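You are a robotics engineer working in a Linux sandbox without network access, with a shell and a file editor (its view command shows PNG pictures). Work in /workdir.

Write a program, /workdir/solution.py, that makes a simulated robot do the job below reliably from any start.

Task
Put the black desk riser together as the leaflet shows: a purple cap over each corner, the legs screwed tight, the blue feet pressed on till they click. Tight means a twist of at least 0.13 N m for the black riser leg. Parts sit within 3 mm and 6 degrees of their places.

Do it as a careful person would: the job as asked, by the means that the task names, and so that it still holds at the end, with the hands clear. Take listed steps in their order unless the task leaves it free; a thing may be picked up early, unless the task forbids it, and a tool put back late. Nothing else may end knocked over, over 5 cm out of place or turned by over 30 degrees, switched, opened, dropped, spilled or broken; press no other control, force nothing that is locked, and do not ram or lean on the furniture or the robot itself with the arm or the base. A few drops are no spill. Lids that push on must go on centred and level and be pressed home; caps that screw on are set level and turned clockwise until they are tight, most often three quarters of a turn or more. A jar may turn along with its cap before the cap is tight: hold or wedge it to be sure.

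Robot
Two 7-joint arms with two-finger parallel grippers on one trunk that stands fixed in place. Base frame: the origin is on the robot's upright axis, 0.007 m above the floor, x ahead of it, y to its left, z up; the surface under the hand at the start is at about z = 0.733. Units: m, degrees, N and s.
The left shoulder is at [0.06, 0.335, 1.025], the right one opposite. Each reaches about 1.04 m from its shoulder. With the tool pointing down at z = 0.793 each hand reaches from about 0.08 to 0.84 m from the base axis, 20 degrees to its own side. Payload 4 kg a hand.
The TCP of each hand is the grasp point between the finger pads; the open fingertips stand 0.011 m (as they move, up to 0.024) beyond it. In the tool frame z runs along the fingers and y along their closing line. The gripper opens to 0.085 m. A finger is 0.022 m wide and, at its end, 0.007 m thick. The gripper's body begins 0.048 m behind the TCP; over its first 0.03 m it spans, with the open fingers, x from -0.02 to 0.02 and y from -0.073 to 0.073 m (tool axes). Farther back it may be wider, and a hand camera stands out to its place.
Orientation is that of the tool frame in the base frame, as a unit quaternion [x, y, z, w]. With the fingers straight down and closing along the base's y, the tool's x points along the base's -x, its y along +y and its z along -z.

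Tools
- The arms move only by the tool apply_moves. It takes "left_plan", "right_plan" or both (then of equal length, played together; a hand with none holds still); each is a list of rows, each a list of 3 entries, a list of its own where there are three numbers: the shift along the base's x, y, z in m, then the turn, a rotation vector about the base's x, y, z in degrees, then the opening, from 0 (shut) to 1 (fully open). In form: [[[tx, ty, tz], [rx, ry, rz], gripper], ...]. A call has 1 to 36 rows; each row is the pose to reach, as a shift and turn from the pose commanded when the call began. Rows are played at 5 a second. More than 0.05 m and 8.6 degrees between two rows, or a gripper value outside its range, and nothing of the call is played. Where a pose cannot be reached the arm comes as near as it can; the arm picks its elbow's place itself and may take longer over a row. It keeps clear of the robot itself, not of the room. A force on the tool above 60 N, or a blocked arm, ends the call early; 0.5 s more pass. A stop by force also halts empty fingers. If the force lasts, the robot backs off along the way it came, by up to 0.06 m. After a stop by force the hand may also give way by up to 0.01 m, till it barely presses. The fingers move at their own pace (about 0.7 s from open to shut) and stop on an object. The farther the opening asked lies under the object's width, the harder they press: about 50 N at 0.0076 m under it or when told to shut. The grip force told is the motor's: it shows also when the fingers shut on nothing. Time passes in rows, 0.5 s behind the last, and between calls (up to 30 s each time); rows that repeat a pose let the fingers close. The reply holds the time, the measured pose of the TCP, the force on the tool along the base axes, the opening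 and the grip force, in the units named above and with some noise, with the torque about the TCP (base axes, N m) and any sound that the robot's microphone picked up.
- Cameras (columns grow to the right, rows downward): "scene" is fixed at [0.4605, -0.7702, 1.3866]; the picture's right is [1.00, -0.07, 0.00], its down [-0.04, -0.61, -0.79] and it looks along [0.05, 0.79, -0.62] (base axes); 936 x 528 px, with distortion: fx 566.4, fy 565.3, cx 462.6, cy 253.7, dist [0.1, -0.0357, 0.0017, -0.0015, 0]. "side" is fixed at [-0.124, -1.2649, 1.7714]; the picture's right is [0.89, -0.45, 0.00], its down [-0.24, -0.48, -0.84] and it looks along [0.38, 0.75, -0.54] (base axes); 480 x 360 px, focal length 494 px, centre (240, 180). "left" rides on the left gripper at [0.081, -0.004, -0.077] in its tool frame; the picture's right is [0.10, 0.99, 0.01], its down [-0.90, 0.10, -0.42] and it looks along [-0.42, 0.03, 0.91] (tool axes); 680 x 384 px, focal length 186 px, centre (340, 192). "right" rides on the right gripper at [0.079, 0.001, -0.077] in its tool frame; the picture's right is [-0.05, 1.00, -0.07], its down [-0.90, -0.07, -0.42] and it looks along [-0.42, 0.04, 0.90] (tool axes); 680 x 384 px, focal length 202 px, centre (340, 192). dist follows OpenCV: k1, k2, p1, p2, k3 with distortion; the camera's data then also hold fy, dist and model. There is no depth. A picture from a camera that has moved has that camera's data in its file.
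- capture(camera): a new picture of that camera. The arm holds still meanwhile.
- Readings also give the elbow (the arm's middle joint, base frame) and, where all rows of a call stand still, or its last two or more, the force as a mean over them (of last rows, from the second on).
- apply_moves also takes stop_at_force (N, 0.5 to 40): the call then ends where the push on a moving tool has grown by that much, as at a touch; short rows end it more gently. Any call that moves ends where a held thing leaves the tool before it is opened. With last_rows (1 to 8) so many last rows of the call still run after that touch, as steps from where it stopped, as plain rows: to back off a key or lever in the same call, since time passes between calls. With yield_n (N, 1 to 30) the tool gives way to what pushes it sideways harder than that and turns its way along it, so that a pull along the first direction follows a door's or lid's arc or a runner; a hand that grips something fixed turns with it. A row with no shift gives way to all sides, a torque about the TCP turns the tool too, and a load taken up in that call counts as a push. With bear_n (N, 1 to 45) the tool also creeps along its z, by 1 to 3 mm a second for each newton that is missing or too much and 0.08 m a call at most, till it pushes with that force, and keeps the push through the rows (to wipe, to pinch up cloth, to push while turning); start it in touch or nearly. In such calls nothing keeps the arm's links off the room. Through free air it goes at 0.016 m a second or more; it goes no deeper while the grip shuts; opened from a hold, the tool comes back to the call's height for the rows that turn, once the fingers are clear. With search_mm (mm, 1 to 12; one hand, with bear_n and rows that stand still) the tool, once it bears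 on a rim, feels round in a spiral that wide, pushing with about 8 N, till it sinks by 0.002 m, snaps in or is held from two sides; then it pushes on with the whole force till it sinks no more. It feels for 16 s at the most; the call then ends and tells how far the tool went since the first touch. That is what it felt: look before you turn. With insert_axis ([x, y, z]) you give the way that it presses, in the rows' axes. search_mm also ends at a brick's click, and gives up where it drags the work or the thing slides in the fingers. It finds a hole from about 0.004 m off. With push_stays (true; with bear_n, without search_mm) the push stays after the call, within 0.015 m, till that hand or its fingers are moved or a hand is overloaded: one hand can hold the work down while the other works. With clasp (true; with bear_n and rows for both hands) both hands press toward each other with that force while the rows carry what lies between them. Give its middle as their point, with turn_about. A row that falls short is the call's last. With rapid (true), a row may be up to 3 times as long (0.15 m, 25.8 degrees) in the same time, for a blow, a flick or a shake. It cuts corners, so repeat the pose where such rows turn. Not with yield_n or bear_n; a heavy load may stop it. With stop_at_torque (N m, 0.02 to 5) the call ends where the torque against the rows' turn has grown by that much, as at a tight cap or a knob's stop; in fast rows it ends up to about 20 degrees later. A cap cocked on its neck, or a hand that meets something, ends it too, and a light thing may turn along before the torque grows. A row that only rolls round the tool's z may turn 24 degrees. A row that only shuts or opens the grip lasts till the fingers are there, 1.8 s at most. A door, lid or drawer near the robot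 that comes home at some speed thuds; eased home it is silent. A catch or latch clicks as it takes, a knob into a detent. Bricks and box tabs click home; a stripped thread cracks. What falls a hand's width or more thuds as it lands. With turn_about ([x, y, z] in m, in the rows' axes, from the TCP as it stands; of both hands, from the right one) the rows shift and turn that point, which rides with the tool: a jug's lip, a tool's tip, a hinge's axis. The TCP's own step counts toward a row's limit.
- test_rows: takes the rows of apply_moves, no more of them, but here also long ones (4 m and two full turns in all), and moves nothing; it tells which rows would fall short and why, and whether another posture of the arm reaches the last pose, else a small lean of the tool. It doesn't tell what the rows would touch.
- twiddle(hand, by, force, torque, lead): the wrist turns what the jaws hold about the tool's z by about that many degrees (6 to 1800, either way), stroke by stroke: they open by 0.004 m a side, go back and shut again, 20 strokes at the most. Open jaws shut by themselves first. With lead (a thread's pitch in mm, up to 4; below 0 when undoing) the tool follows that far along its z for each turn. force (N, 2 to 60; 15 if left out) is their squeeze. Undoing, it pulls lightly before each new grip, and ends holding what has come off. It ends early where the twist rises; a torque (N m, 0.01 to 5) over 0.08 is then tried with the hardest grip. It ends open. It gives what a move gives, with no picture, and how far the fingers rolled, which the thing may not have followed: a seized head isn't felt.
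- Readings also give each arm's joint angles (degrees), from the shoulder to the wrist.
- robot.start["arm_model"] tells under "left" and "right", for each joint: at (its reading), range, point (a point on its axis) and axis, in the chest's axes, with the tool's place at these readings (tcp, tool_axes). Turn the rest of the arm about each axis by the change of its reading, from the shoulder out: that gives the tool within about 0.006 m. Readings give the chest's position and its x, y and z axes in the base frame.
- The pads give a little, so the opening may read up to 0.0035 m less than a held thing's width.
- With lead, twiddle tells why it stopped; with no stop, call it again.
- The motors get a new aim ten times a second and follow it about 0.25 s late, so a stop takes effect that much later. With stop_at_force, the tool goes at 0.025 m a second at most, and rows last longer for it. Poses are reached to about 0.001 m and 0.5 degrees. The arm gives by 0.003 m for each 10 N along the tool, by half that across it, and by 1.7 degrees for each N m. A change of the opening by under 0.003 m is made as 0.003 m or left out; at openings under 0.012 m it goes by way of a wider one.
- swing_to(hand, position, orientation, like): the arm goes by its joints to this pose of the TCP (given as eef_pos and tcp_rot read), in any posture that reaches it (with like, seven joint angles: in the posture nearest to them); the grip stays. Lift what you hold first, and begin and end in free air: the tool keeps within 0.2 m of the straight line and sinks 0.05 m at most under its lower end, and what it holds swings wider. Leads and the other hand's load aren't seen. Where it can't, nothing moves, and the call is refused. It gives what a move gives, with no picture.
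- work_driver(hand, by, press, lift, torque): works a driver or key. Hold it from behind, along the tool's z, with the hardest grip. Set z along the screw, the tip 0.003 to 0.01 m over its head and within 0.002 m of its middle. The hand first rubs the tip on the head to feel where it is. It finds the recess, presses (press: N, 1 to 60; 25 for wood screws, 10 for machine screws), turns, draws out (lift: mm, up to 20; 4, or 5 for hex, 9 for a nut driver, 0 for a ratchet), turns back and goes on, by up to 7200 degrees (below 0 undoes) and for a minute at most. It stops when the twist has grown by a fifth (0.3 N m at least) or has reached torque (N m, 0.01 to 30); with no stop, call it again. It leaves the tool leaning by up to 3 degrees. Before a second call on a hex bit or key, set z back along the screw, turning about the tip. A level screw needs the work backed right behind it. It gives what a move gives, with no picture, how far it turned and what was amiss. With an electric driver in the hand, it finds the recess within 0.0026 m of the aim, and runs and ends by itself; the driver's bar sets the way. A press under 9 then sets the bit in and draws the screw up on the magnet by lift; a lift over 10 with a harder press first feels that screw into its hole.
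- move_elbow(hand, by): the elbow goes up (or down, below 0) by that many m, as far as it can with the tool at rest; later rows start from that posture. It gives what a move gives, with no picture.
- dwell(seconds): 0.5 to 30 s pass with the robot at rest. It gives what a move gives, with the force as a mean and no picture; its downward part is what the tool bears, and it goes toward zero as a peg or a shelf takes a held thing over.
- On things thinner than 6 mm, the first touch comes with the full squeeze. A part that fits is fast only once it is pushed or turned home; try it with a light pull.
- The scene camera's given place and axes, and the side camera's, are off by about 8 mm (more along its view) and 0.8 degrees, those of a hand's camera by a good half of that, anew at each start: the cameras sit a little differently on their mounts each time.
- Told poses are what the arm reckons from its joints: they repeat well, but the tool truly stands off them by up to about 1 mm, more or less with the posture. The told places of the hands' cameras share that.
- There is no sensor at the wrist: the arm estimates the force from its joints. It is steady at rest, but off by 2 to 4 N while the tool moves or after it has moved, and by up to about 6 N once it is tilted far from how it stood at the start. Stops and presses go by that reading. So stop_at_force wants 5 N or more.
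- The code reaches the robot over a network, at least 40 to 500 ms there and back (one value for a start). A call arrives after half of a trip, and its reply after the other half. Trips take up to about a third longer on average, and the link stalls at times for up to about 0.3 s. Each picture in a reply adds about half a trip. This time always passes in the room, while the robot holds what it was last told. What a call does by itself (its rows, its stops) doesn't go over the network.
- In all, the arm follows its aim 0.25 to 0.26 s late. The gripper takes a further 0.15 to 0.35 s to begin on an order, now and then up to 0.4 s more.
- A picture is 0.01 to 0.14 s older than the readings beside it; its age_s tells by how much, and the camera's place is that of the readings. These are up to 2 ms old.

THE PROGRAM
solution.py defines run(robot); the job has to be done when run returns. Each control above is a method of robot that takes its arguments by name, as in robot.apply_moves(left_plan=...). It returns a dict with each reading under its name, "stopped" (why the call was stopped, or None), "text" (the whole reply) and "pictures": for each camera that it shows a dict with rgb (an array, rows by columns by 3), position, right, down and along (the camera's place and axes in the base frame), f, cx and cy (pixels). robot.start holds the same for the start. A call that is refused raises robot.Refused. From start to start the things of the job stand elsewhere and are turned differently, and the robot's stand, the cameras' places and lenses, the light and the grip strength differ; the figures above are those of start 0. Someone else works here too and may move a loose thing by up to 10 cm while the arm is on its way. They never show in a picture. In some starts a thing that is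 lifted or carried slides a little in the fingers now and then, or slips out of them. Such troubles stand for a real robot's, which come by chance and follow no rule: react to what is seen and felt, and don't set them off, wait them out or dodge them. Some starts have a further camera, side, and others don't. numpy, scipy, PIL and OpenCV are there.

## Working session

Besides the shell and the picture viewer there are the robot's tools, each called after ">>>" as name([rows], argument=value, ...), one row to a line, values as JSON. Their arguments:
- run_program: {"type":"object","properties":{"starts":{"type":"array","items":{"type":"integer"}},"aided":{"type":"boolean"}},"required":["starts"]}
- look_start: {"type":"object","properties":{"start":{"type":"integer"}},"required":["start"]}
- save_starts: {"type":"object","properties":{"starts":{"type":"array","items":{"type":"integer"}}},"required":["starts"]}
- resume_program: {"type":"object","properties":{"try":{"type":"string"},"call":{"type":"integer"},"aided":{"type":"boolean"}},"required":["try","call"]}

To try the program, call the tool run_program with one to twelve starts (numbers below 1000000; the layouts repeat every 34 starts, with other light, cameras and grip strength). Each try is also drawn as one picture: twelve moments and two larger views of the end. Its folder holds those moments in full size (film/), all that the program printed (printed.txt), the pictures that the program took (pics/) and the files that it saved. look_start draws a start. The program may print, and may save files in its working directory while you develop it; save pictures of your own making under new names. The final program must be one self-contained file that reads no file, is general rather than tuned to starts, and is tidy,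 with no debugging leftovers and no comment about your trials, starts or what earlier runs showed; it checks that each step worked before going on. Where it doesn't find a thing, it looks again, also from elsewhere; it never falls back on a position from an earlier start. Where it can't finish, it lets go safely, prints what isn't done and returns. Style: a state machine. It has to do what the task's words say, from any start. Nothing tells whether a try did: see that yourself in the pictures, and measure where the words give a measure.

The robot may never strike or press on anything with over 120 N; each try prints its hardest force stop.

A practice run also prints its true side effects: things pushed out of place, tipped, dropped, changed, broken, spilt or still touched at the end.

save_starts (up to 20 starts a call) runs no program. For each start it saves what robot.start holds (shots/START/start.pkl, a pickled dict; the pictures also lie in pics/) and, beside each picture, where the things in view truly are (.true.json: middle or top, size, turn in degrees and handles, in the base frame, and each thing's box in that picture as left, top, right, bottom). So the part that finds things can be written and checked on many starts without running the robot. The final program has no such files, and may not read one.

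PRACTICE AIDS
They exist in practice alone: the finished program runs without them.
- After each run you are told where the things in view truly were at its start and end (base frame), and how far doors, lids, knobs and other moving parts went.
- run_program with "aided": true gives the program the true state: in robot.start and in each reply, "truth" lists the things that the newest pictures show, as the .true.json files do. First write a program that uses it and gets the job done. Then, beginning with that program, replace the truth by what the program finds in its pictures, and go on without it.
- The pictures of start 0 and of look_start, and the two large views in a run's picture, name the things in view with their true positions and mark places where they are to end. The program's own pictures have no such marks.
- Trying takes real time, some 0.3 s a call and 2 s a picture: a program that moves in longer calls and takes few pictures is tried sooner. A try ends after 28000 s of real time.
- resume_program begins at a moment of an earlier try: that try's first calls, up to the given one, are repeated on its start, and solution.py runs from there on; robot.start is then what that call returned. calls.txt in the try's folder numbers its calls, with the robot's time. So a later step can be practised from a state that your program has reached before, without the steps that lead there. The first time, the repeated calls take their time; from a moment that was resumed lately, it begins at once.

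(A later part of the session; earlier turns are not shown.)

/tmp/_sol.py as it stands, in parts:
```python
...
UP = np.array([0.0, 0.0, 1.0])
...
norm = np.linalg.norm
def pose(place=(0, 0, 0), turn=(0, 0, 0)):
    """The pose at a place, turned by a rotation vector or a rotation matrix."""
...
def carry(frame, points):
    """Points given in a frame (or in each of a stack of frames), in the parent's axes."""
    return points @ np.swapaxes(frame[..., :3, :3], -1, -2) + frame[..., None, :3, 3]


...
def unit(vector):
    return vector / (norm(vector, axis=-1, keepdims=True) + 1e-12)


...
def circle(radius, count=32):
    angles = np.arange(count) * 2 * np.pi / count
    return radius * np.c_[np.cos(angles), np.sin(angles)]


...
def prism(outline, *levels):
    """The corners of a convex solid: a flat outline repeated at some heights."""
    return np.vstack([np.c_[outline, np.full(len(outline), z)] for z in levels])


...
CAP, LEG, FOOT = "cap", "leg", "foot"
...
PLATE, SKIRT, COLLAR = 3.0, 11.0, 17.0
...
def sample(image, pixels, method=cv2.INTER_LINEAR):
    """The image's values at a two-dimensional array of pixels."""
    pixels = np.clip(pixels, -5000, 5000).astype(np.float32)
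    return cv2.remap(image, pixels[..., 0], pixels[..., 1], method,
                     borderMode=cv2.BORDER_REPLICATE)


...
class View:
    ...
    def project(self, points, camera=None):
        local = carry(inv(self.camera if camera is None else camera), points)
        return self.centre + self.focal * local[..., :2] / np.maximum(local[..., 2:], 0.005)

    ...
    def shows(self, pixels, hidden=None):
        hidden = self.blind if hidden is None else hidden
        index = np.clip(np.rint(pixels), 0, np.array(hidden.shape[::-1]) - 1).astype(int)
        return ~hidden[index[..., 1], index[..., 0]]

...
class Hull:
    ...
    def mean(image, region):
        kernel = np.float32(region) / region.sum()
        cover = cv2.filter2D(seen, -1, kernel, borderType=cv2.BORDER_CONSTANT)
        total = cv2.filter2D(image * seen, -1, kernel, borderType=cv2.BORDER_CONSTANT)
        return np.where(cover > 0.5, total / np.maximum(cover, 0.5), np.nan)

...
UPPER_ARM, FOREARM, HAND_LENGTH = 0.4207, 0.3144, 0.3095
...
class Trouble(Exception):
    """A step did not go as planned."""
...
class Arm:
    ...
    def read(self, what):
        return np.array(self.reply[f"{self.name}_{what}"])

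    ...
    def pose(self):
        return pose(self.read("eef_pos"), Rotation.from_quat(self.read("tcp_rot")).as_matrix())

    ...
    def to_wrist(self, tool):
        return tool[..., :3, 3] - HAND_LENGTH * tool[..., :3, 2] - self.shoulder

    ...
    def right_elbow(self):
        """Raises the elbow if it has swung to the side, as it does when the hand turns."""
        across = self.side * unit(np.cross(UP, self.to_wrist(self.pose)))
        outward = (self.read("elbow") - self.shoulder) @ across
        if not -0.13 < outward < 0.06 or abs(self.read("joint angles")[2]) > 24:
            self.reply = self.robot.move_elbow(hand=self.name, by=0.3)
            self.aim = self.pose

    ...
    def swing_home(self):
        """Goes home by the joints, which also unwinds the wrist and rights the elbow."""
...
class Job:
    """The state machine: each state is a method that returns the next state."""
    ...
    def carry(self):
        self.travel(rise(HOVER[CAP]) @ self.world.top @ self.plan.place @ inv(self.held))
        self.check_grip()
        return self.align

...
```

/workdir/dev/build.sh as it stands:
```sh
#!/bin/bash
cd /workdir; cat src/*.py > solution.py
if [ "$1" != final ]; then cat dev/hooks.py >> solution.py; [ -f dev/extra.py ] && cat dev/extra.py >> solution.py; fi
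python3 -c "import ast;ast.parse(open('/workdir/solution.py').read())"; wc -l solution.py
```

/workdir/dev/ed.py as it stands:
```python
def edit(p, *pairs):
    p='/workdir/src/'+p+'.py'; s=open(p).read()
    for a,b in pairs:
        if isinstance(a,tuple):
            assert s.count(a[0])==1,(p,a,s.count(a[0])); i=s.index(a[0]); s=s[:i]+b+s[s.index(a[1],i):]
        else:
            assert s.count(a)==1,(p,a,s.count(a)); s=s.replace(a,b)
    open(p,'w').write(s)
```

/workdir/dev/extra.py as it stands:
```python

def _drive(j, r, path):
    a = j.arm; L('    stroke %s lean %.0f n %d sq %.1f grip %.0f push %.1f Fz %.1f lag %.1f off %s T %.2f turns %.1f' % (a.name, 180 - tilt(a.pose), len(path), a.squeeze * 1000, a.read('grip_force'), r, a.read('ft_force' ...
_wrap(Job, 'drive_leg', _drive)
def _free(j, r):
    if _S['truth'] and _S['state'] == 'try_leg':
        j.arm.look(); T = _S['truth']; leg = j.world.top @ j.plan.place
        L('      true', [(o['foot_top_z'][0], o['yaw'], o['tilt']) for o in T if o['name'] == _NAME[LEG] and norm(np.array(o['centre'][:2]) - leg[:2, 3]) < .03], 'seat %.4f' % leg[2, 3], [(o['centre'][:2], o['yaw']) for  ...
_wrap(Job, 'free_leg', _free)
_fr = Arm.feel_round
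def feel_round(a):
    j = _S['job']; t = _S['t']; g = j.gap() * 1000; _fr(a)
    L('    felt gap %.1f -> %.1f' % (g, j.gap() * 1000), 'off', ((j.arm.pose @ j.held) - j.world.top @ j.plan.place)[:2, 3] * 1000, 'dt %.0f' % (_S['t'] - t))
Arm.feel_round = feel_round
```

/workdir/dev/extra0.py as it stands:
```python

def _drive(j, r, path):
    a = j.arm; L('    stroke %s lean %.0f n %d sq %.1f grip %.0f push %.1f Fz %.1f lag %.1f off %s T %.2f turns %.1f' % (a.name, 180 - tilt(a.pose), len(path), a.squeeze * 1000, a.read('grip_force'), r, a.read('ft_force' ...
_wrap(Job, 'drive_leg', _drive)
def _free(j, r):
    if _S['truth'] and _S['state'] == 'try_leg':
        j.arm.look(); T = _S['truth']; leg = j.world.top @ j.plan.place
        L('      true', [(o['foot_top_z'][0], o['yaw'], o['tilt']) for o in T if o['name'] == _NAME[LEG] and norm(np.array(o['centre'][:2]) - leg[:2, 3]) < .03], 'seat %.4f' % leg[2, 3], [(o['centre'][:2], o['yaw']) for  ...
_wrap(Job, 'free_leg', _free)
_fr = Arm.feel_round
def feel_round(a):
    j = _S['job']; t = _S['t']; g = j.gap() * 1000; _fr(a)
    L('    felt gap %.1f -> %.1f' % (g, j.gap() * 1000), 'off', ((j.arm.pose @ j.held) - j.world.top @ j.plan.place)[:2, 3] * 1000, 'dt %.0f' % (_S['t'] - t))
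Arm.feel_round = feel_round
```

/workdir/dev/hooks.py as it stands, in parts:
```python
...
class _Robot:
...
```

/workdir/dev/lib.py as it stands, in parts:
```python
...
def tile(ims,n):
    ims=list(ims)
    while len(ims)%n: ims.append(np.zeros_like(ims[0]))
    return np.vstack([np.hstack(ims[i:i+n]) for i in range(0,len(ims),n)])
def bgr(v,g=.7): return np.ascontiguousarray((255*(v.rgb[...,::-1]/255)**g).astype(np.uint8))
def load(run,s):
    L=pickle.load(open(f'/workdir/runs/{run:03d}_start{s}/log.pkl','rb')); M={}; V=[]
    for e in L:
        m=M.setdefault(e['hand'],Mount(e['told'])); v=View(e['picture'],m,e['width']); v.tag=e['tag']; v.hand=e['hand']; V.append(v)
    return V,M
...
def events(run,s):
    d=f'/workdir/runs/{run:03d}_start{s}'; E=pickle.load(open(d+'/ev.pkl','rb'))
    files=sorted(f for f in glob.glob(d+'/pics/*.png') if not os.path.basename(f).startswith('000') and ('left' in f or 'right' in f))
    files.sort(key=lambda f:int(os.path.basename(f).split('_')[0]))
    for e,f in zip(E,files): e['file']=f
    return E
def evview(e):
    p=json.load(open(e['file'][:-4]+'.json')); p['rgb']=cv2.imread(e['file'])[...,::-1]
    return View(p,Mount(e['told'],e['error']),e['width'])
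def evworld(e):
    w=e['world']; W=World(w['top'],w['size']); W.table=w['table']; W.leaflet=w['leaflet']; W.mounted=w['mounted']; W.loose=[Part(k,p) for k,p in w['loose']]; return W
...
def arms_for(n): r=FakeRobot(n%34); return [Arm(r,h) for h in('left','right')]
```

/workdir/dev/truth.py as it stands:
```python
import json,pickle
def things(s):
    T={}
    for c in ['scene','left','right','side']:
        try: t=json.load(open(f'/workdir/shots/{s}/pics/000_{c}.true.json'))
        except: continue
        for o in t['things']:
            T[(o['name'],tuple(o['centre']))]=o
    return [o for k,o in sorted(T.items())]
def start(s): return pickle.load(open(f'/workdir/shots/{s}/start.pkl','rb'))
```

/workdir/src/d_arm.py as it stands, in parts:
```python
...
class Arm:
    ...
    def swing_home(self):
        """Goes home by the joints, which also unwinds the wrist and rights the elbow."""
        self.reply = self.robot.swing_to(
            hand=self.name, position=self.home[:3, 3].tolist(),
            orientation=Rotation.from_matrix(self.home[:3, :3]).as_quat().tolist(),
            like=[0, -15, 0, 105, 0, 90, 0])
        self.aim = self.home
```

```bash
cd /workdir && cat > /tmp/t.py <<'EOF'
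import glob,pickle,numpy as np
for d in sorted(glob.glob('/workdir/shots/*'),key=lambda d:int(d.split('/')[-1])):
    s=pickle.load(open(d+'/start.pkl','rb'))
    o=''
    for h in('left','right'):
        q=np.array(s[h+'_joint angles'])
        if abs(q[0])>25 or q[1]<0 or abs(q[2])>60: o+=' %s %s el %s tcp %s'%(h[0],q.round().astype(int).tolist(),np.round(s[h+'_elbow'],2).tolist(),np.round(s[h+'_eef_pos'],2).tolist())
    print(d.split('/')[-1]+o, end='\n' if o else ' ')
print([(j['range']) for j in [s['arm_model']['left']]])
EOF
python3 /tmp/t.py
```

```text
0 1 l [-34, 24, -60, 88, 21, 80, 152] el [0.19, 0.43, 1.41] tcp [0.47, 0.28, 1.05]
2 3 r [38, 26, 69, 84, -25, 86, -150] el [0.22, -0.22, 1.4] tcp [0.49, -0.37, 1.06]
4 l [-40, 43, -74, 84, 42, 83, 146] el [0.27, 0.52, 1.34] tcp [0.53, 0.34, 0.99]
5 l [39, 18, -6, 87, 2, 75, 135] el [0.16, 0.25, 1.42] tcp [0.37, 0.03, 1.03] r [27, 31, 64, 84, -28, 82, -142] el [0.26, -0.24, 1.38] tcp [0.51, -0.42, 1.03]
6 7 8 r [-48, 38, -89, 93, 38, 87, 137] el [0.22, -0.52, 1.36] tcp [0.45, -0.31, 1.04]
9 l [-30, 36, -77, 80, 35, 90, 136] el [0.27, 0.46, 1.37] tcp [0.49, 0.24, 1.06] r [-33, 42, -68, 84, 39, 80, 144] el [0.29, -0.49, 1.34] tcp [0.54, -0.3, 0.98]
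10 l [-36, 42, -83, 91, 42, 85, 130] el [0.28, 0.5, 1.34] tcp [0.48, 0.26, 1.01]
11 r [-40, 49, -81, 84, 48, 87, 140] el [0.29, -0.54, 1.31] tcp [0.53, -0.33, 0.99]
12 l [-51, 24, -75, 90, 24, 84, 154] el [0.16, 0.47, 1.41] tcp [0.44, 0.32, 1.07]
13 r [-40, 6, 5, 99, 0, 75, -136] el [0.09, -0.36, 1.44] tcp [0.31, -0.57, 1.05]
14 r [-23, 33, -63, 83, 30, 81, 139] el [0.26, -0.42, 1.38] tcp [0.5, -0.22, 1.03]
15 r [37, 28, 74, 89, -28, 84, -141] el [0.23, -0.21, 1.39] tcp [0.48, -0.4, 1.05]
16 r [47, 23, 0, 82, 0, 75, 133] el [0.17, -0.21, 1.41] tcp [0.38, 0.01, 1.02]
17 r [-23, 31, -61, 83, 27, 82, 142] el [0.25, -0.42, 1.39] tcp [0.49, -0.22, 1.04]
18 l [-27, 30, -59, 92, 27, 73, 144] el [0.24, 0.43, 1.39] tcp [0.48, 0.25, 0.99]
19 20 r [-34, 32, -74, 83, 31, 87, 141] el [0.24, -0.46, 1.38] tcp [0.48, -0.26, 1.06]
21 22 r [38, 18, -7, 90, 2, 72, 135] el [0.17, -0.26, 1.43] tcp [0.37, -0.04, 1.02]
23 l [-28, 30, -59, 92, 27, 73, 144] el [0.24, 0.43, 1.39] tcp [0.48, 0.25, 0.99]
24 r [-25, 31, -62, 83, 28, 82, 142] el [0.25, -0.43, 1.39] tcp [0.49, -0.23, 1.04]
25 l [37, 34, 72, 94, -33, 77, -140] el [0.26, 0.19, 1.37] tcp [0.5, 0.38, 0.98]
26 27 l [116, -39, 76, 95, 38, 95, 139] el [0.18, 0.56, 1.36] tcp [0.42, 0.35, 1.08] r [37, 17, -8, 86, 2, 77, 136] el [0.16, -0.26, 1.43] tcp [0.37, -0.04, 1.05]
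28 l [-26, 33, -45, 79, 23, 78, 161] el [0.26, 0.44, 1.38] tcp [0.55, 0.33, 1.01]
29 l [-26, 32, -67, 79, 29, 87, 142] el [0.25, 0.43, 1.39] tcp [0.49, 0.23, 1.06]
30 r [-24, 30, -62, 81, 26, 84, 143] el [0.25, -0.42, 1.39] tcp [0.49, -0.23, 1.05]
31 l [40, 17, 68, 92, -16, 82, -151] el [0.16, 0.26, 1.43] tcp [0.44, 0.4, 1.07]
32 r [-40, 44, -78, 81, 43, 88, 144] el [0.28, -0.52, 1.33] tcp [0.53, -0.34, 1.01]
33 r [46, 22, -1, 82, 0, 76, 133] el [0.17, -0.22, 1.42] tcp [0.38, 0.01, 1.03]
34 35 l [134, -43, 79, 87, 43, 99, 130] el [0.26, 0.53, 1.34] tcp [0.46, 0.29, 1.08]
36 r [-28, 19, -66, 87, 18, 85, 142] el [0.17, -0.4, 1.42] tcp [0.41, -0.2, 1.09]
39 r [24, 29, 62, 78, -26, 88, -143] el [0.26, -0.25, 1.39] tcp [0.51, -0.44, 1.07]
46 50 r [46, 23, 0, 86, 0, 71, 134] el [0.18, -0.22, 1.41] tcp [0.38, 0.0, 1.0]
53 r [50, 27, 0, 81, 0, 72, 130] el [0.19, -0.19, 1.4] tcp [0.37, 0.05, 1.0]
60 l [27, 28, 42, 87, -20, 72, -162] el [0.25, 0.24, 1.39] tcp [0.53, 0.33, 0.99]
62 67 r [47, 24, 0, 83, 0, 74, 132] el [0.18, -0.21, 1.41] tcp [0.38, 0.02, 1.01]
80 114 r [39, 17, -6, 83, 2, 80, 135] el [0.16, -0.26, 1.43] tcp [0.37, -0.03, 1.06]
2063 l [134, -45, 80, 89, 44, 98, 129] el [0.27, 0.53, 1.33] tcp [0.46, 0.29, 1.07] r [-28, 5, 12, 94, -1, 81, -141] el [0.09, -0.35, 1.44] tcp [0.34, -0.54, 1.08]
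3063 r [37, 32, 67, 88, -30, 80, -147] el [0.25, -0.2, 1.38] tcp [0.51, -0.36, 1.01]
3064 l [34, 24, 68, 88, -23, 83, -145] el [0.21, 0.24, 1.4] tcp [0.47, 0.41, 1.06]
3065 r [35, 30, 65, 92, -28, 76, -145] el [0.24, -0.22, 1.39] tcp [0.5, -0.38, 1.0]
3066 l [26, 26, 49, 94, -21, 69, -152] el [0.23, 0.25, 1.4] tcp [0.5, 0.39, 0.98]
3067 l [-25, 29, -55, 92, 25, 72, 146] el [0.24, 0.42, 1.39] tcp [0.48, 0.25, 0.99]
3068 r [-28, 30, -65, 83, 27, 84, 143] el [0.24, -0.43, 1.39] tcp [0.49, -0.24, 1.05]
3069 r [-28, 33, -59, 85, 28, 78, 147] el [0.25, -0.44, 1.38] tcp [0.51, -0.27, 1.01]
3070 l [-40, 23, -66, 85, 21, 85, 154] el [0.18, 0.44, 1.42] tcp [0.46, 0.3, 1.08]
3071 r [32, 32, 65, 82, -29, 84, -148] el [0.26, -0.22, 1.38] tcp [0.52, -0.38, 1.04]
3072 l [39, 31, 66, 90, -29, 78, -150] el [0.24, 0.2, 1.38] tcp [0.51, 0.35, 1.0]
3073 3074 3075 l [25, 29, -17, 81, 9, 71, 137] el [0.25, 0.25, 1.39] tcp [0.46, 0.04, 0.98] r [-55, 38, -97, 90, 38, 94, 139] el [0.19, -0.55, 1.36] tcp [0.43, -0.34, 1.08]
3076 r [45, 22, 0, 88, 0, 70, 134] el [0.17, -0.22, 1.42] tcp [0.38, -0.01, 1.0]
3077 r [-29, 37, -60, 83, 32, 78, 148] el [0.27, -0.46, 1.36] tcp [0.53, -0.29, 0.99]
3078 3083 l [-32, 29, -52, 90, 24, 73, 157] el [0.22, 0.44, 1.39] tcp [0.5, 0.32, 0.99]
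3117 l [-41, 24, -64, 94, 23, 76, 153] el [0.18, 0.45, 1.41] tcp [0.45, 0.3, 1.03]
3151 l [-39, 32, -76, 88, 31, 84, 142] el [0.22, 0.47, 1.38] tcp [0.47, 0.28, 1.05] r [-21, 33, -61, 82, 29, 82, 140] el [0.27, -0.42, 1.38] tcp [0.5, -0.21, 1.03]
[[[-175.0, 175.0], [-126.0, 126.0], [-175.0, 175.0], [2.0, 145.0], [-175.0, 175.0], [-117.0, 117.0], [-175.0, 175.0]]]
```

```bash
cd /workdir && cat > /tmp/e.py <<'EOF'
exec(open('/workdir/dev/ed.py').read())
edit('d_arm',
('''        """Goes home by the joints, which also unwinds the wrist and rights the elbow."""
''','''        """Draws the elbow in and goes home by the joints, which unwinds wrist and shoulder."""
        self.right_elbow()
'''),
('''            like=[0, -15, 0, 105, 0, 90, 0])
        self.aim = self.home
''','''            like=[0, -15, 0, 105, 0, 90, 0])
        self.aim = self.pose
        if not self.at_home:
            raise Trouble(f"the {self.name} arm did not get home")
'''))
EOF
python3 /tmp/e.py; cat > /tmp/t.py <<'EOF'
import pickle,glob,numpy as np,os
for d in ['018_start23','020_start8','027_start2063']:
    f='/workdir/runs/%s/trace.pkl'%d
    if os.path.exists(f): print(d,[r['left_elbow'] for r in pickle.load(open(f,'rb')) if r['stopped'] and 'upper arm' in r['stopped']])
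m=[]
for f in sorted(glob.glob('/workdir/runs/02[3-7]*/trace.pkl')):
    T=pickle.load(open(f,'rb'))[2:]
    m.append((round(max(r['left_elbow'][1] for r in T),2),round(min(r['right_elbow'][1] for r in T),2)))
print(sorted(a for a,b in m)); print(sorted(b for a,b in m))
EOF
python3 /tmp/t.py; cat > dev/extra_probe.py <<'EOF'

def run(robot):
    _S['t0'] = time.time(); j = _S['job'] = Job(_Robot(robot))
    for a in j.arms: a.swing_home()
    for r in _TR: print(r['name'], r['args']['hand'], np.round(r[r['args']['hand'] + '_joint angles']), r[r['args']['hand'] + '_elbow'], r['stopped'])
    print(open('dev.txt').read().replace('      elbow\n', ''))
EOF
cp dev/extra_probe.py dev/extra.py && dev/build.sh
```

```text
018_start23 [[-0.0041, 0.48, 1.413]]
020_start8 [[-0.0481, 0.431, 1.419]]
027_start2063 [[0.2509, 0.54, 1.3349], [0.232, 0.536, 1.3491]]
[0.39, 0.4, 0.4, 0.4, 0.41, 0.42, 0.42, 0.42, 0.43, 0.43, 0.43, 0.43, 0.43, 0.44, 0.44, 0.45, 0.45, 0.45, 0.45, 0.46, 0.46, 0.47, 0.47, 0.47, 0.47, 0.48, 0.48, 0.48, 0.48, 0.49, 0.49, 0.5, 0.5, 0.5, 0.51, 0.51, 0.52, 0.54, 0.54, 0.54, 0.55, 0.56, 0.57]
[-0.53, -0.51, -0.5, -0.48, -0.48, -0.48, -0.48, -0.47, -0.47, -0.47, -0.46, -0.45, -0.44, -0.44, -0.43, -0.43, -0.43, -0.42, -0.42, -0.42, -0.42, -0.42, -0.42, -0.41, -0.41, -0.41, -0.41, -0.41, -0.4, -0.4, -0.4, -0.39, -0.39, -0.39, -0.39, -0.39, -0.39, -0.39, -0.39, -0.38, -0.38, -0.38, -0.37]
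1954 solution.py
```

>>> run_program(starts=[2063,27,35], aided=true)

```text
start 2063: the program ran to its end; ended at 21 s after 3 calls; force stops 0; side effects: none; picture: runs/029_start2063/film.png
truly, at the start (base frame, m): black riser top middle [0.637, 0.055, 0.754], turned -74.0 degrees; purple corner cap middle [0.409, 0.432, 0.757], turned 88.0 degrees; purple corner cap middle [0.439, 0.173, 0.757], turned 18.0 degrees; purple corner cap middle [0.543, 0.461, 0.761], turned 95.0 degrees; purple corner cap middle [0.646, 0.471, 0.761], turned 125.0 degrees; black riser leg middle [0.708, -0.238, 0.81], turned 176.0 degrees; blue foot middle [0.397, 0.285, 0.755], turned 73.0 degrees; black riser leg middle [0.73, -0.307, 0.81], turned -166.0 degrees; blue foot middle [0.475, 0.321, 0.764], turned -180.0 degrees; black riser leg middle [0.616, -0.225, 0.81], turned 23.0 degrees; blue foot middle [0.467, 0.002, 0.755], turned 152.0 degrees; black riser leg middle [0.627, -0.364, 0.81], turned -55.0 degrees; blue foot middle [0.812, -0.27, 0.755], turned -112.0 degrees; corner cap board middle [0.556, 0.338, 0.757], turned -78.0 degrees
truly, at the end (base frame, m): black riser top middle [0.637, 0.055, 0.754], turned -74.0 degrees; purple corner cap middle [0.409, 0.432, 0.757], turned 88.0 degrees; purple corner cap middle [0.439, 0.173, 0.757], turned 18.0 degrees; purple corner cap middle [0.543, 0.461, 0.761], turned 95.0 degrees; purple corner cap middle [0.646, 0.471, 0.761], turned 125.0 degrees; black riser leg middle [0.708, -0.238, 0.81], turned 176.0 degrees; blue foot middle [0.397, 0.285, 0.755], turned 73.0 degrees; black riser leg middle [0.73, -0.307, 0.81], turned -166.0 degrees; blue foot middle [0.475, 0.321, 0.764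], turned -180.0 degrees; black riser leg middle [0.616, -0.225, 0.81], turned 23.0 degrees; blue foot middle [0.467, 0.002, 0.755], turned 152.0 degrees; black riser leg middle [0.627, -0.364, 0.81], turned -55.0 degrees; blue foot middle [0.812, -0.27, 0.755], turned -112.0 degrees
move_elbow left [160. -14. 151.  89.   7.  79. 170.] [0.1591, 0.347, 1.434] None
swing_to left [  0. -17.   8. 110.   2.  87.   8.] [-0.0631, 0.336, 1.4269] None
swing_to right [  1. -17.   9. 110.   3.  87.   7.] [-0.063, -0.3378, 1.427] None

start 27: the program ran to its end; ended at 18 s after 3 calls; force stops 0; side effects: none; picture: runs/029_start27/film.png
truly, at the start (base frame, m): black riser top middle [0.513, 0.148, 0.744], turned -81.0 degrees; purple corner cap middle [0.343, 0.452, 0.751], turned 22.0 degrees; purple corner cap middle [0.308, 0.339, 0.743], turned -137.0 degrees; purple corner cap middle [0.645, 0.509, 0.751], turned -2.0 degrees; purple corner cap middle [0.571, 0.418, 0.756], turned 12.0 degrees; black riser leg middle [0.627, -0.088, 0.803], turned -115.0 degrees; blue foot middle [0.628, 0.427, 0.754], turned 90.0 degrees; black riser leg middle [0.654, -0.19, 0.803], turned 170.0 degrees; blue foot middle [0.482, 0.542, 0.754], turned -25.0 degrees; black riser leg middle [0.533, -0.139, 0.803], turned 171.0 degrees; blue foot middle [0.68, -0.053, 0.754], turned -7.0 degrees; black riser leg middle [0.569, -0.245, 0.803], turned 96.0 degrees; blue foot middle [0.429, -0.298, 0.744], turned -106.0 degrees; corner cap board middle [0.497, 0.456, 0.747], turned -97.0 degrees; leg board middle [0.577, -0.177, 0.741], turned -74.0 degrees
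truly, at the end (base frame, m): black riser top middle [0.513, 0.148, 0.744], turned -81.0 degrees; purple corner cap middle [0.343, 0.452, 0.751], turned 22.0 degrees; purple corner cap middle [0.308, 0.339, 0.743], turned -137.0 degrees; purple corner cap middle [0.645, 0.509, 0.751], turned -2.0 degrees; purple corner cap middle [0.571, 0.418, 0.756], turned 12.0 degrees; black riser leg middle [0.627, -0.088, 0.803], turned -115.0 degrees; blue foot middle [0.628, 0.427, 0.754], turned 90.0 degrees; black riser leg middle [0.654, -0.19, 0.803], turned 170.0 degrees; blue foot middle [0.482, 0.542, 0.754], turned -25.0 degrees; black riser leg middle [0.533, -0.139, 0.803], turned 171.0 degrees; blue foot middle [0.68, -0.053, 0.754], turned -7.0 degrees; black riser leg middle [0.569, -0.245, 0.803], turned 96.0 degrees; blue foot middle [0.429, -0.298, 0.744], turned -106.0 degrees; corner cap board middle [0.497, 0.456, 0.747], turned -97.0 degrees
move_elbow left [114. -14. 105.  95.  14.  81. 169.] [0.1131, 0.414, 1.4339] None
swing_to left [ -0. -17.   8. 110.   2.  87.   8.] [-0.0621, 0.335, 1.4271] None
swing_to right [ -2. -17.   7. 110.   2.  87.   8.] [-0.0621, -0.332, 1.428] None

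start 35: the program ran to its end; ended at 22 s after 4 calls; force stops 0; side effects: none; picture: runs/029_start35/film.png
truly, at the start (base frame, m): black riser top middle [0.516, 0.134, 0.757], turned -87.0 degrees; purple corner cap middle [0.333, 0.507, 0.769], turned 103.0 degrees; purple corner cap middle [0.273, 0.432, 0.754], turned 79.0 degrees; purple corner cap middle [0.536, 0.512, 0.768], turned 57.0 degrees; purple corner cap middle [0.332, 0.177, 0.76], turned -168.0 degrees; black riser leg middle [0.531, -0.117, 0.811], turned 98.0 degrees; blue foot middle [0.305, 0.249, 0.758], turned -37.0 degrees; black riser leg middle [0.559, -0.206, 0.811], turned -13.0 degrees; blue foot middle [0.676, 0.434, 0.758], turned 19.0 degrees; black riser leg middle [0.461, -0.126, 0.811], turned -119.0 degrees; blue foot middle [0.698, -0.28, 0.758], turned -63.0 degrees; black riser leg middle [0.489, -0.232, 0.811], turned -34.0 degrees; blue foot middle [0.533, -0.312, 0.758], turned -84.0 degrees; leg board middle [0.499, -0.177, 0.755], turned -72.0 degrees; corner cap board middle [0.458, 0.447, 0.76], turned -86.0 degrees; riser leaflet middle [0.794, 0.172, 0.879], turned -87.0 degrees
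truly, at the end (base frame, m): black riser top middle [0.516, 0.134, 0.757], turned -87.0 degrees; purple corner cap middle [0.333, 0.507, 0.769], turned 103.0 degrees; purple corner cap middle [0.273, 0.432, 0.754], turned 79.0 degrees; purple corner cap middle [0.536, 0.512, 0.768], turned 57.0 degrees; purple corner cap middle [0.332, 0.177, 0.76], turned -168.0 degrees; black riser leg middle [0.531, -0.117, 0.811], turned 98.0 degrees; blue foot middle [0.305, 0.249, 0.758], turned -37.0 degrees; black riser leg middle [0.559, -0.206, 0.811], turned -13.0 degrees; blue foot middle [0.676, 0.434, 0.758], turned 19.0 degrees; black riser leg middle [0.461, -0.126, 0.811], turned -119.0 degrees; blue foot middle [0.698, -0.28, 0.758], turned -63.0 degrees; black riser leg middle [0.489, -0.232, 0.811], turned -34.0 degrees; blue foot middle [0.533, -0.312, 0.758], turned -84.0 degrees; corner cap board middle [0.458, 0.447, 0.76], turned -86.0 degrees
move_elbow left [150. -15. 136.  87.  10.  82. 166.] [0.159, 0.369, 1.4321] None
swing_to left [  0. -17.   8. 110.   2.  87.   8.] [-0.0631, 0.337, 1.4269] None
move_elbow right [ 17.  28.  -8.  77.   4.  75. 155.] [0.2521, -0.277, 1.3959] None
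swing_to right [ -1. -17.   7. 110.   2.  87.   8.] [-0.0611, -0.3338, 1.428] None
```

```bash
cd /workdir && cp dev/extra0.py dev/extra.py && cat > /tmp/t.py <<'EOF'
exec(open('/workdir/dev/lib.py').read())
E=events(27,2069); S=[e for e in E if e['call']>261 and e['state'] in('inspect','approach')]
ims=[]
for e in S[:6]+S[-6:]:
    v=evview(e); W=evworld(e); c=v.project(e['part'][1][None,:3,3])[0]; z=2.2
    ims.append(cv2.warpAffine(bgr(v),np.array([[z,0,120-z*c[0]],[0,z,120-z*c[1]]]),(240,240),flags=cv2.INTER_CUBIC))
cv2.imwrite('/tmp/a.png',tile(ims,6)); print(W.size,W.top[2,3])
out=[]
for f in sorted(glob.glob('/workdir/runs/02[3-7]*/trace.pkl')):
    T=pickle.load(open(f,'rb'))[6:]
    r=max(T,key=lambda r:(np.array(r['left_elbow'][:2])-(.06,.335))@(-.25,.97)-(r['left_elbow'][0]>.15))
    out.append((round((np.array(r['left_elbow'][:2])-(.06,.335))@(-.25,.97),3),int(f.split('start')[1].split('/')[0])%34,r['state'],r['left_elbow'][:2]))
for o in sorted(out)[::-1][:8]: print(o)
EOF
python3 /tmp/t.py
```

```text
0.0010398551776537378 0.7600350616268499
(np.float64(0.154), 0, 'inspect', [-0.0501, 0.465])
(np.float64(0.152), 19, 'shove', [-0.049, 0.4639])
(np.float64(0.145), 9, 'approach', [-0.0531, 0.4551])
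(np.float64(0.145), 3, 'search', [-0.0491, 0.4561])
(np.float64(0.14), 15, 'inspect', [-0.055, 0.4501])
(np.float64(0.139), 32, 'inspect', [-0.0538, 0.4489])
(np.float64(0.132), 28, 'approach', [-0.0589, 0.44])
(np.float64(0.132), 20, 'finish', [-0.058, 0.441])
```

View /tmp/a.png

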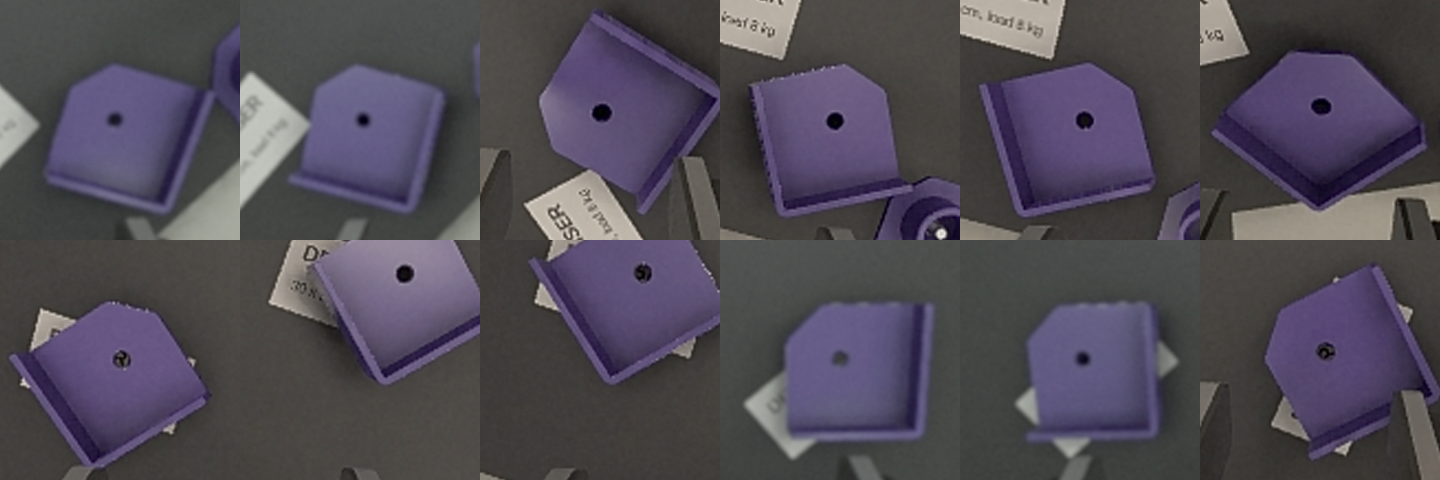

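```bash
cd /workdir && cat > /tmp/t.py <<'EOF'
exec(open('/workdir/dev/lib.py').read())
np.set_printoptions(precision=3)
A=arms_for(0)[0]; out=[]
def sup(e): return (np.array(e[:2])-(.06,.335))@(-.25,.97)
def mel(T):
    reach=A.to_wrist(T); L=norm(reach); hinge=unit(np.cross(UP,reach)); al=(FOREARM**2-UPPER_ARM**2+L*L)/(2*L)
    return A.shoulder+reach-(al*unit(reach)-np.sqrt(max(0,FOREARM**2-al**2))*np.cross(unit(reach),hinge))
P=lambda r:pose(r['left_eef_pos'],Rotation.from_quat(r['left_tcp_rot']).as_matrix())
for f in sorted(glob.glob('/workdir/runs/02[3-57]*/trace.pkl')):
    T=pickle.load(open(f,'rb'))[6:]
    i=max(range(1,len(T)-1),key=lambda i:sup(T[i]['left_elbow'])-(T[i]['left_elbow'][0]>.15)); r=T[i]
    out.append((sup(r['left_elbow']),int(f.split('start')[1].split('/')[0])%34,r,T[i-1],T[i+1]))
out.sort(key=lambda o:-o[0])
for s,l,r,b,n in out[:10]:
    print('%.3f'%s,l,r['state'],'tcp',P(r)[:3,3],'wrist',A.to_wrist(P(r)),'model %.3f'%sup(mel(P(r))),np.round(r['left_joint angles'][:3]),'| before',P(b)[:3,3],'%.3f'%sup(b['left_elbow']),np.round(b['left_joint angles'][:3]),'| next',n['name'],'%.3f'%sup(n['left_elbow']))
print([(l,round(float(s),2)) for s,l,*_ in out])
EOF
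python3 /tmp/t.py
```

```text
0.154 0 inspect tcp [0.25 0.37 1.1 ] wrist [0.19  0.034 0.385] model 0.009 [ 49. -25.  35.] | before [0.418 0.071 1.1  ] -0.089 [57. 12. 28.] | next move_elbow 0.079
0.152 19 shove tcp [0.251 0.37  1.1  ] wrist [0.192 0.037 0.384] model 0.008 [ 48. -25.  35.] | before [0.39  0.088 1.101] -0.046 [59.  6. 26.] | next move_elbow 0.078
0.145 9 approach tcp [0.25  0.37  1.101] wrist [0.19  0.033 0.385] model 0.010 [ 46. -24.  33.] | before [0.366 0.144 1.1  ] -0.029 [51.  4. 18.] | next move_elbow 0.053
0.145 3 search tcp [0.253 0.362 1.1  ] wrist [0.192 0.029 0.385] model 0.013 [ 47. -24.  34.] | before [0.325 0.053 1.04 ] -0.011 [63.  1. 18.] | next move_elbow 0.054
0.140 15 inspect tcp [0.25  0.37  1.099] wrist [0.19  0.037 0.384] model 0.008 [ 44. -24.  33.] | before [ 0.461 -0.041  1.1  ] -0.142 [56. 20. 21.] | next move_elbow 0.042
0.139 32 inspect tcp [0.25 0.37 1.1 ] wrist [0.191 0.035 0.384] model 0.009 [ 44. -24.  33.] | before [0.38  0.163 1.101] -0.008 [53.  0. 27.] | next move_elbow 0.041
0.132 20 finish tcp [0.25  0.369 1.101] wrist [0.188 0.034 0.386] model 0.010 [ 41. -23.  31.] | before [0.325 0.05  1.101] -0.033 [56.  4. 12.] | next move_elbow 0.101
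0.132 13 inspect tcp [0.251 0.371 1.1  ] wrist [0.192 0.036 0.385] model 0.009 [ 42. -23.  32.] | before [0.346 0.253 1.1  ] 0.050 [50. -8. 32.] | next move_elbow 0.019
0.132 28 approach tcp [0.249 0.37  1.101] wrist [0.188 0.035 0.385] model 0.009 [ 40. -23.  31.] | before [ 0.533 -0.002  1.1  ] -0.203 [46. 33. 24.] | next move_elbow 0.102
0.126 31 approach tcp [0.251 0.368 1.1  ] wrist [0.189 0.033 0.385] model 0.010 [ 39. -22.  31.] | before [0.35  0.035 1.101] -0.045 [54.  6. 10.] | next move_elbow 0.097
[(0, 0.15), (19, 0.15), (9, 0.14), (3, 0.14), (15, 0.14), (32, 0.14), (20, 0.13), (13, 0.13), (28, 0.13), (31, 0.13), (29, 0.12), (32, 0.12), (3, 0.12), (15, 0.12), (14, 0.11), (24, 0.11), (25, 0.11), (12, 0.11), (16, 0.11), (28, 0.1), (8, 0.1), (23, 0.1), (21, 0.1), (9, 0.09), (12, 0.09), (19, 0.09), (11, 0.09), (7, 0.09), (30, 0.09), (17, 0.09), (10, 0.09), (31, 0.09), (5, 0.08), (22, 0.08), (2, 0.08), (1, 0.07), (6, 0.07), (27, 0.07), (4, 0.07), (18, 0.07), (26, 0.05), (16, 0.03), (33, 0.03)]
```

```bash
cd /workdir && sed -i "s/-(T\[i\]\['left_elbow'\]\[0\]>.15))/-(T[i]['left_elbow'][0]>.15)-(apart(P(T[i]),A.home)<.06))/" /tmp/t.py && sed -i 's/out\[:10\]/out[:6]/' /tmp/t.py && python3 /tmp/t.py
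```

```text
0.080 21 inspect tcp [0.286 0.29  1.1  ] wrist [ 0.211 -0.031  0.384] model 0.040 [ 33. -16.  18.] | before [0.401 0.037 0.974] -0.087 [44. 14.  5.] | next apply_moves 0.096
0.080 3 search tcp [0.281 0.28  1.1  ] wrist [ 0.208 -0.04   0.384] model 0.044 [ 32. -16.  16.] | before [ 0.387 -0.018  0.99 ] -0.105 [46. 16. -0.] | next apply_moves 0.094
0.075 16 inspect tcp [0.242 0.509 0.839] wrist [0.206 0.189 0.122] model 0.063 [-48.  19.  -6.] | before [0.241 0.51  0.946] 0.020 [-51.   5.  -8.] | next apply_moves 0.031
0.074 11 inspect tcp [0.285 0.309 1.1  ] wrist [ 0.217 -0.019  0.384] model 0.033 [ 30. -15.  19.] | before [ 0.523 -0.103  1.099] -0.207 [45. 34.  5.] | next apply_moves 0.091
0.068 14 inspect tcp [0.308 0.273 1.1  ] wrist [ 0.229 -0.05   0.384] model 0.036 [ 36. -12.  19.] | before [0.451 0.034 0.945] -0.129 [44. 21.  9.] | next apply_moves 0.098
0.064 9 search tcp [0.309 0.276 1.099] wrist [ 0.231 -0.046  0.383] model 0.034 [ 35. -12.  19.] | before [0.458 0.042 0.978] -0.115 [42. 18.  9.] | next apply_moves 0.095
[(21, 0.08), (3, 0.08), (16, 0.08), (11, 0.07), (14, 0.07), (9, 0.06), (15, 0.06), (30, 0.05), (3, 0.05), (2, 0.05), (23, 0.05), (13, 0.05), (17, 0.05), (27, 0.05), (28, 0.05), (5, 0.05), (18, 0.04), (8, 0.04), (10, 0.04), (12, 0.04), (12, 0.04), (0, 0.04), (9, 0.03), (22, 0.03), (16, 0.03), (31, 0.03), (6, 0.03), (31, 0.03), (20, 0.03), (1, 0.03), (28, 0.03), (7, 0.02), (19, 0.02), (19, 0.02), (33, 0.02), (26, 0.02), (15, 0.01), (4, 0.01), (29, 0.01), (24, 0.01), (25, 0.01), (32, -0.0), (32, -0.01)]
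```

```bash
cd /workdir && n=$(grep -n "does not go on" runs/027_start2063/dev.txt | head -1 | cut -d: -f1); sed -n "$((n-62)),$((n+24))p" runs/027_start2063/dev.txt | grep -v "elbow\|stock\|top moved\|^align\|^insert\|! apply" | cut -c1-130; cat > /tmp/t.py <<'EOF'
exec(open('/workdir/dev/lib.py').read())
def rough(W,views,frame):
    ring=np.array([carry(frame,prism(circle(r),PLATE)*W.size) for r in (6,9,12,15)]); out=[]
    for v in views:
        px=v.project(ring)
        if v.shows(px).all():
            b=sample(v.brightness,px); out.append(np.subtract(*np.percentile(b,[85,15])))
    return out
R=[]
for d in sorted(glob.glob('runs/02[3-57]_start*')):
    run,s=int(d[5:8]),int(d.split('start')[1]); E=events(run,s)
    for i,e in enumerate(E):
        if e['state']=='approach' and e['part'][0]==CAP:
            W=evworld(e); r=rough(W,[evview(x) for x in E[i-2:i]],e['part'][1])
            R.append((s==2069 and e['call']>261,np.round(r,2).tolist(),s,e['call']))
print('flipped',[r[1] for r in R if r[0]])
U=sorted([r for r in R if not r[0]],key=lambda r:np.mean(r[1] or 0)); print(len(U),[r[1:] for r in U[:10]],U[len(U)//2])
EOF
python3 /tmp/t.py
```

```text
approach cap call 195 t 307 real 301
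    refine 1 q0.85 [0.1 0.5 0.3] 
    refine 3 q0.90 [0.1 0.  0.6] 
pick_up cap call 203 t 322 real 313
    width 28.8 of 27.8 69.1 [-13.8  51.6  -2.4  71.9  25.2  48.1 106.1]
carry cap call 205 t 324 real 316
    held q0.74 [-0.  -0.1 -0.2] [-0.4  0.   0.1] 
set_down cap call 213 t 336 real 332
inspect cap call 217 t 342 real 340
    recognise q0.85 [599.5  34.9 766.2] tilt 2 
    plan 0.8 right corner 0 pitch 10 pick [684.3   7.   76.1 121.4] place [711.5  -8.7  72.9 -58.4]
approach cap call 222 t 350 real 348
    refine 1 q0.73 [-0.7  0.2  0.1] 
    refine 3 q0.77 [-0.1  0.  -0.3] 
pick_up cap call 234 t 374 real 369
    width 27.9 of 27.8 68.9 [ 29.   62.7  -4.6  42.6  -3.2  79.6 119.7]
carry cap call 236 t 377 real 375
    held q0.52 [-0.6 -0.9 -0.1] [ 0.1 -0.3  0.2] 
    felt gap 12.0 -> 10.7 off [ 0.4 -1.1] dt 17
    gap 26.9 off [-3.2 -2.2] F [-0.6 -0.2 -0.2]
    held q0.57 [-0.2 -0.2 -0.2] [-0.  -0.1  0.1] 
    felt gap 11.3 -> 11.1 off [1.2 2.2] dt 17
    gap 26.8 off [-2.2  3. ] F [-0.3  0.6  0. ]
    held q0.59 [0.6 1.  0.2] [-0.2  0.2 -0.1] 
    felt gap 11.1 -> 10.9 off [ 4.3 -0.9] dt 17
    gap 26.7 off [0.9 0.8] F [-0.7  0.3  0.1]
    held q0.62 [-0.4 -1.  -0.2] [-0.4 -2.4  0.8] 
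    felt gap 10.7 -> 10.8 off [0.  2.3] dt 17
    gap 28.3 off [-2.8  3.1] F [-0.4  0.9 -0.4]
    held q0.63 [ 0.6  0.4 -0.2] [-0.2  0.1 -0.1] 
    felt gap 11.1 -> 10.9 off [-0.4 -0.5] dt 17
    gap 27.1 off [-3.  -0.4] F [-0.6  0.5 -0.4]
    held q0.60 [ 0.1 -1.   0.1] [ 0.  -0.2  0. ] 
    felt gap 11.0 -> 10.7 off [1.5 1.7] dt 17
   TROUBLE Trouble('the cap does not go on')
recover cap call 281 t 532 real 688
carry cap call 285 t 538 real 698
    held q0.57 [0.3 0.  0.2] [-0.1 -0.  -0.1] 
set_down cap call 291 t 547 real 712
inspect cap call 295 t 553 real 720
    recognise q0.89 [600.4  35.4 766.2] tilt 1 
    plan 0.6 right corner 0 pitch 10 pick [689.    8.3  78.  121. ] place [712.3  -8.7  73.2 -58.4]
approach cap call 300 t 559 real 727
    refine 1 q0.83 [-0.2 -1.1 -0.8] 
    refine 3 q0.83 [-0.2 -0.1 -0.1] 
pick_up cap call 311 t 576 real 742
    width 28.3 of 27.8 68.3 [ 24.8  63.9 -17.7  41.7   7.8  80.1 114. ]
carry cap call 313 t 579 real 747
    held q0.80 [-0.8 -0.6  0.1] [ 0.1 -0.4 -0.2] 
    gap 0.7 off [0.2 0.2] F [0.1 1.3 1.2]
flipped [[0.04, 0.09], [0.13, 0.07], [0.1, 0.07], [0.11, 0.06], [0.1, 0.06], [0.13, 0.09], [0.12, 0.09], [0.12, 0.09], [0.25, 0.18], [0.1, 0.07], [0.13, 0.08], [0.13, 0.09], [0.23, 0.09], [0.11, 0.07], [0.13, 0.09], [0.1, 0.08], [0.11, 0.08], [0.13, 0.08], [0.1, 0.06], [0.13, 0.09], [0.06, 0.08]]
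195 [([0.26, 0.71], 32, 146), ([0.46, 0.57], 2047, 62), ([0.33, 0.71], 2056, 206), ([0.72, 0.32], 2061, 90), ([0.55, 0.68], 2072, 149), ([0.55, 0.69], 2060, 69), ([0.51, 0.76], 2048, 165), ([0.84, 0.48], 1047, 64), ([0.56, 0.76], 2073, 118), ([0.57, 0.76], 2044, 66)] (False, [0.95, 0.66], 15, 121)
```

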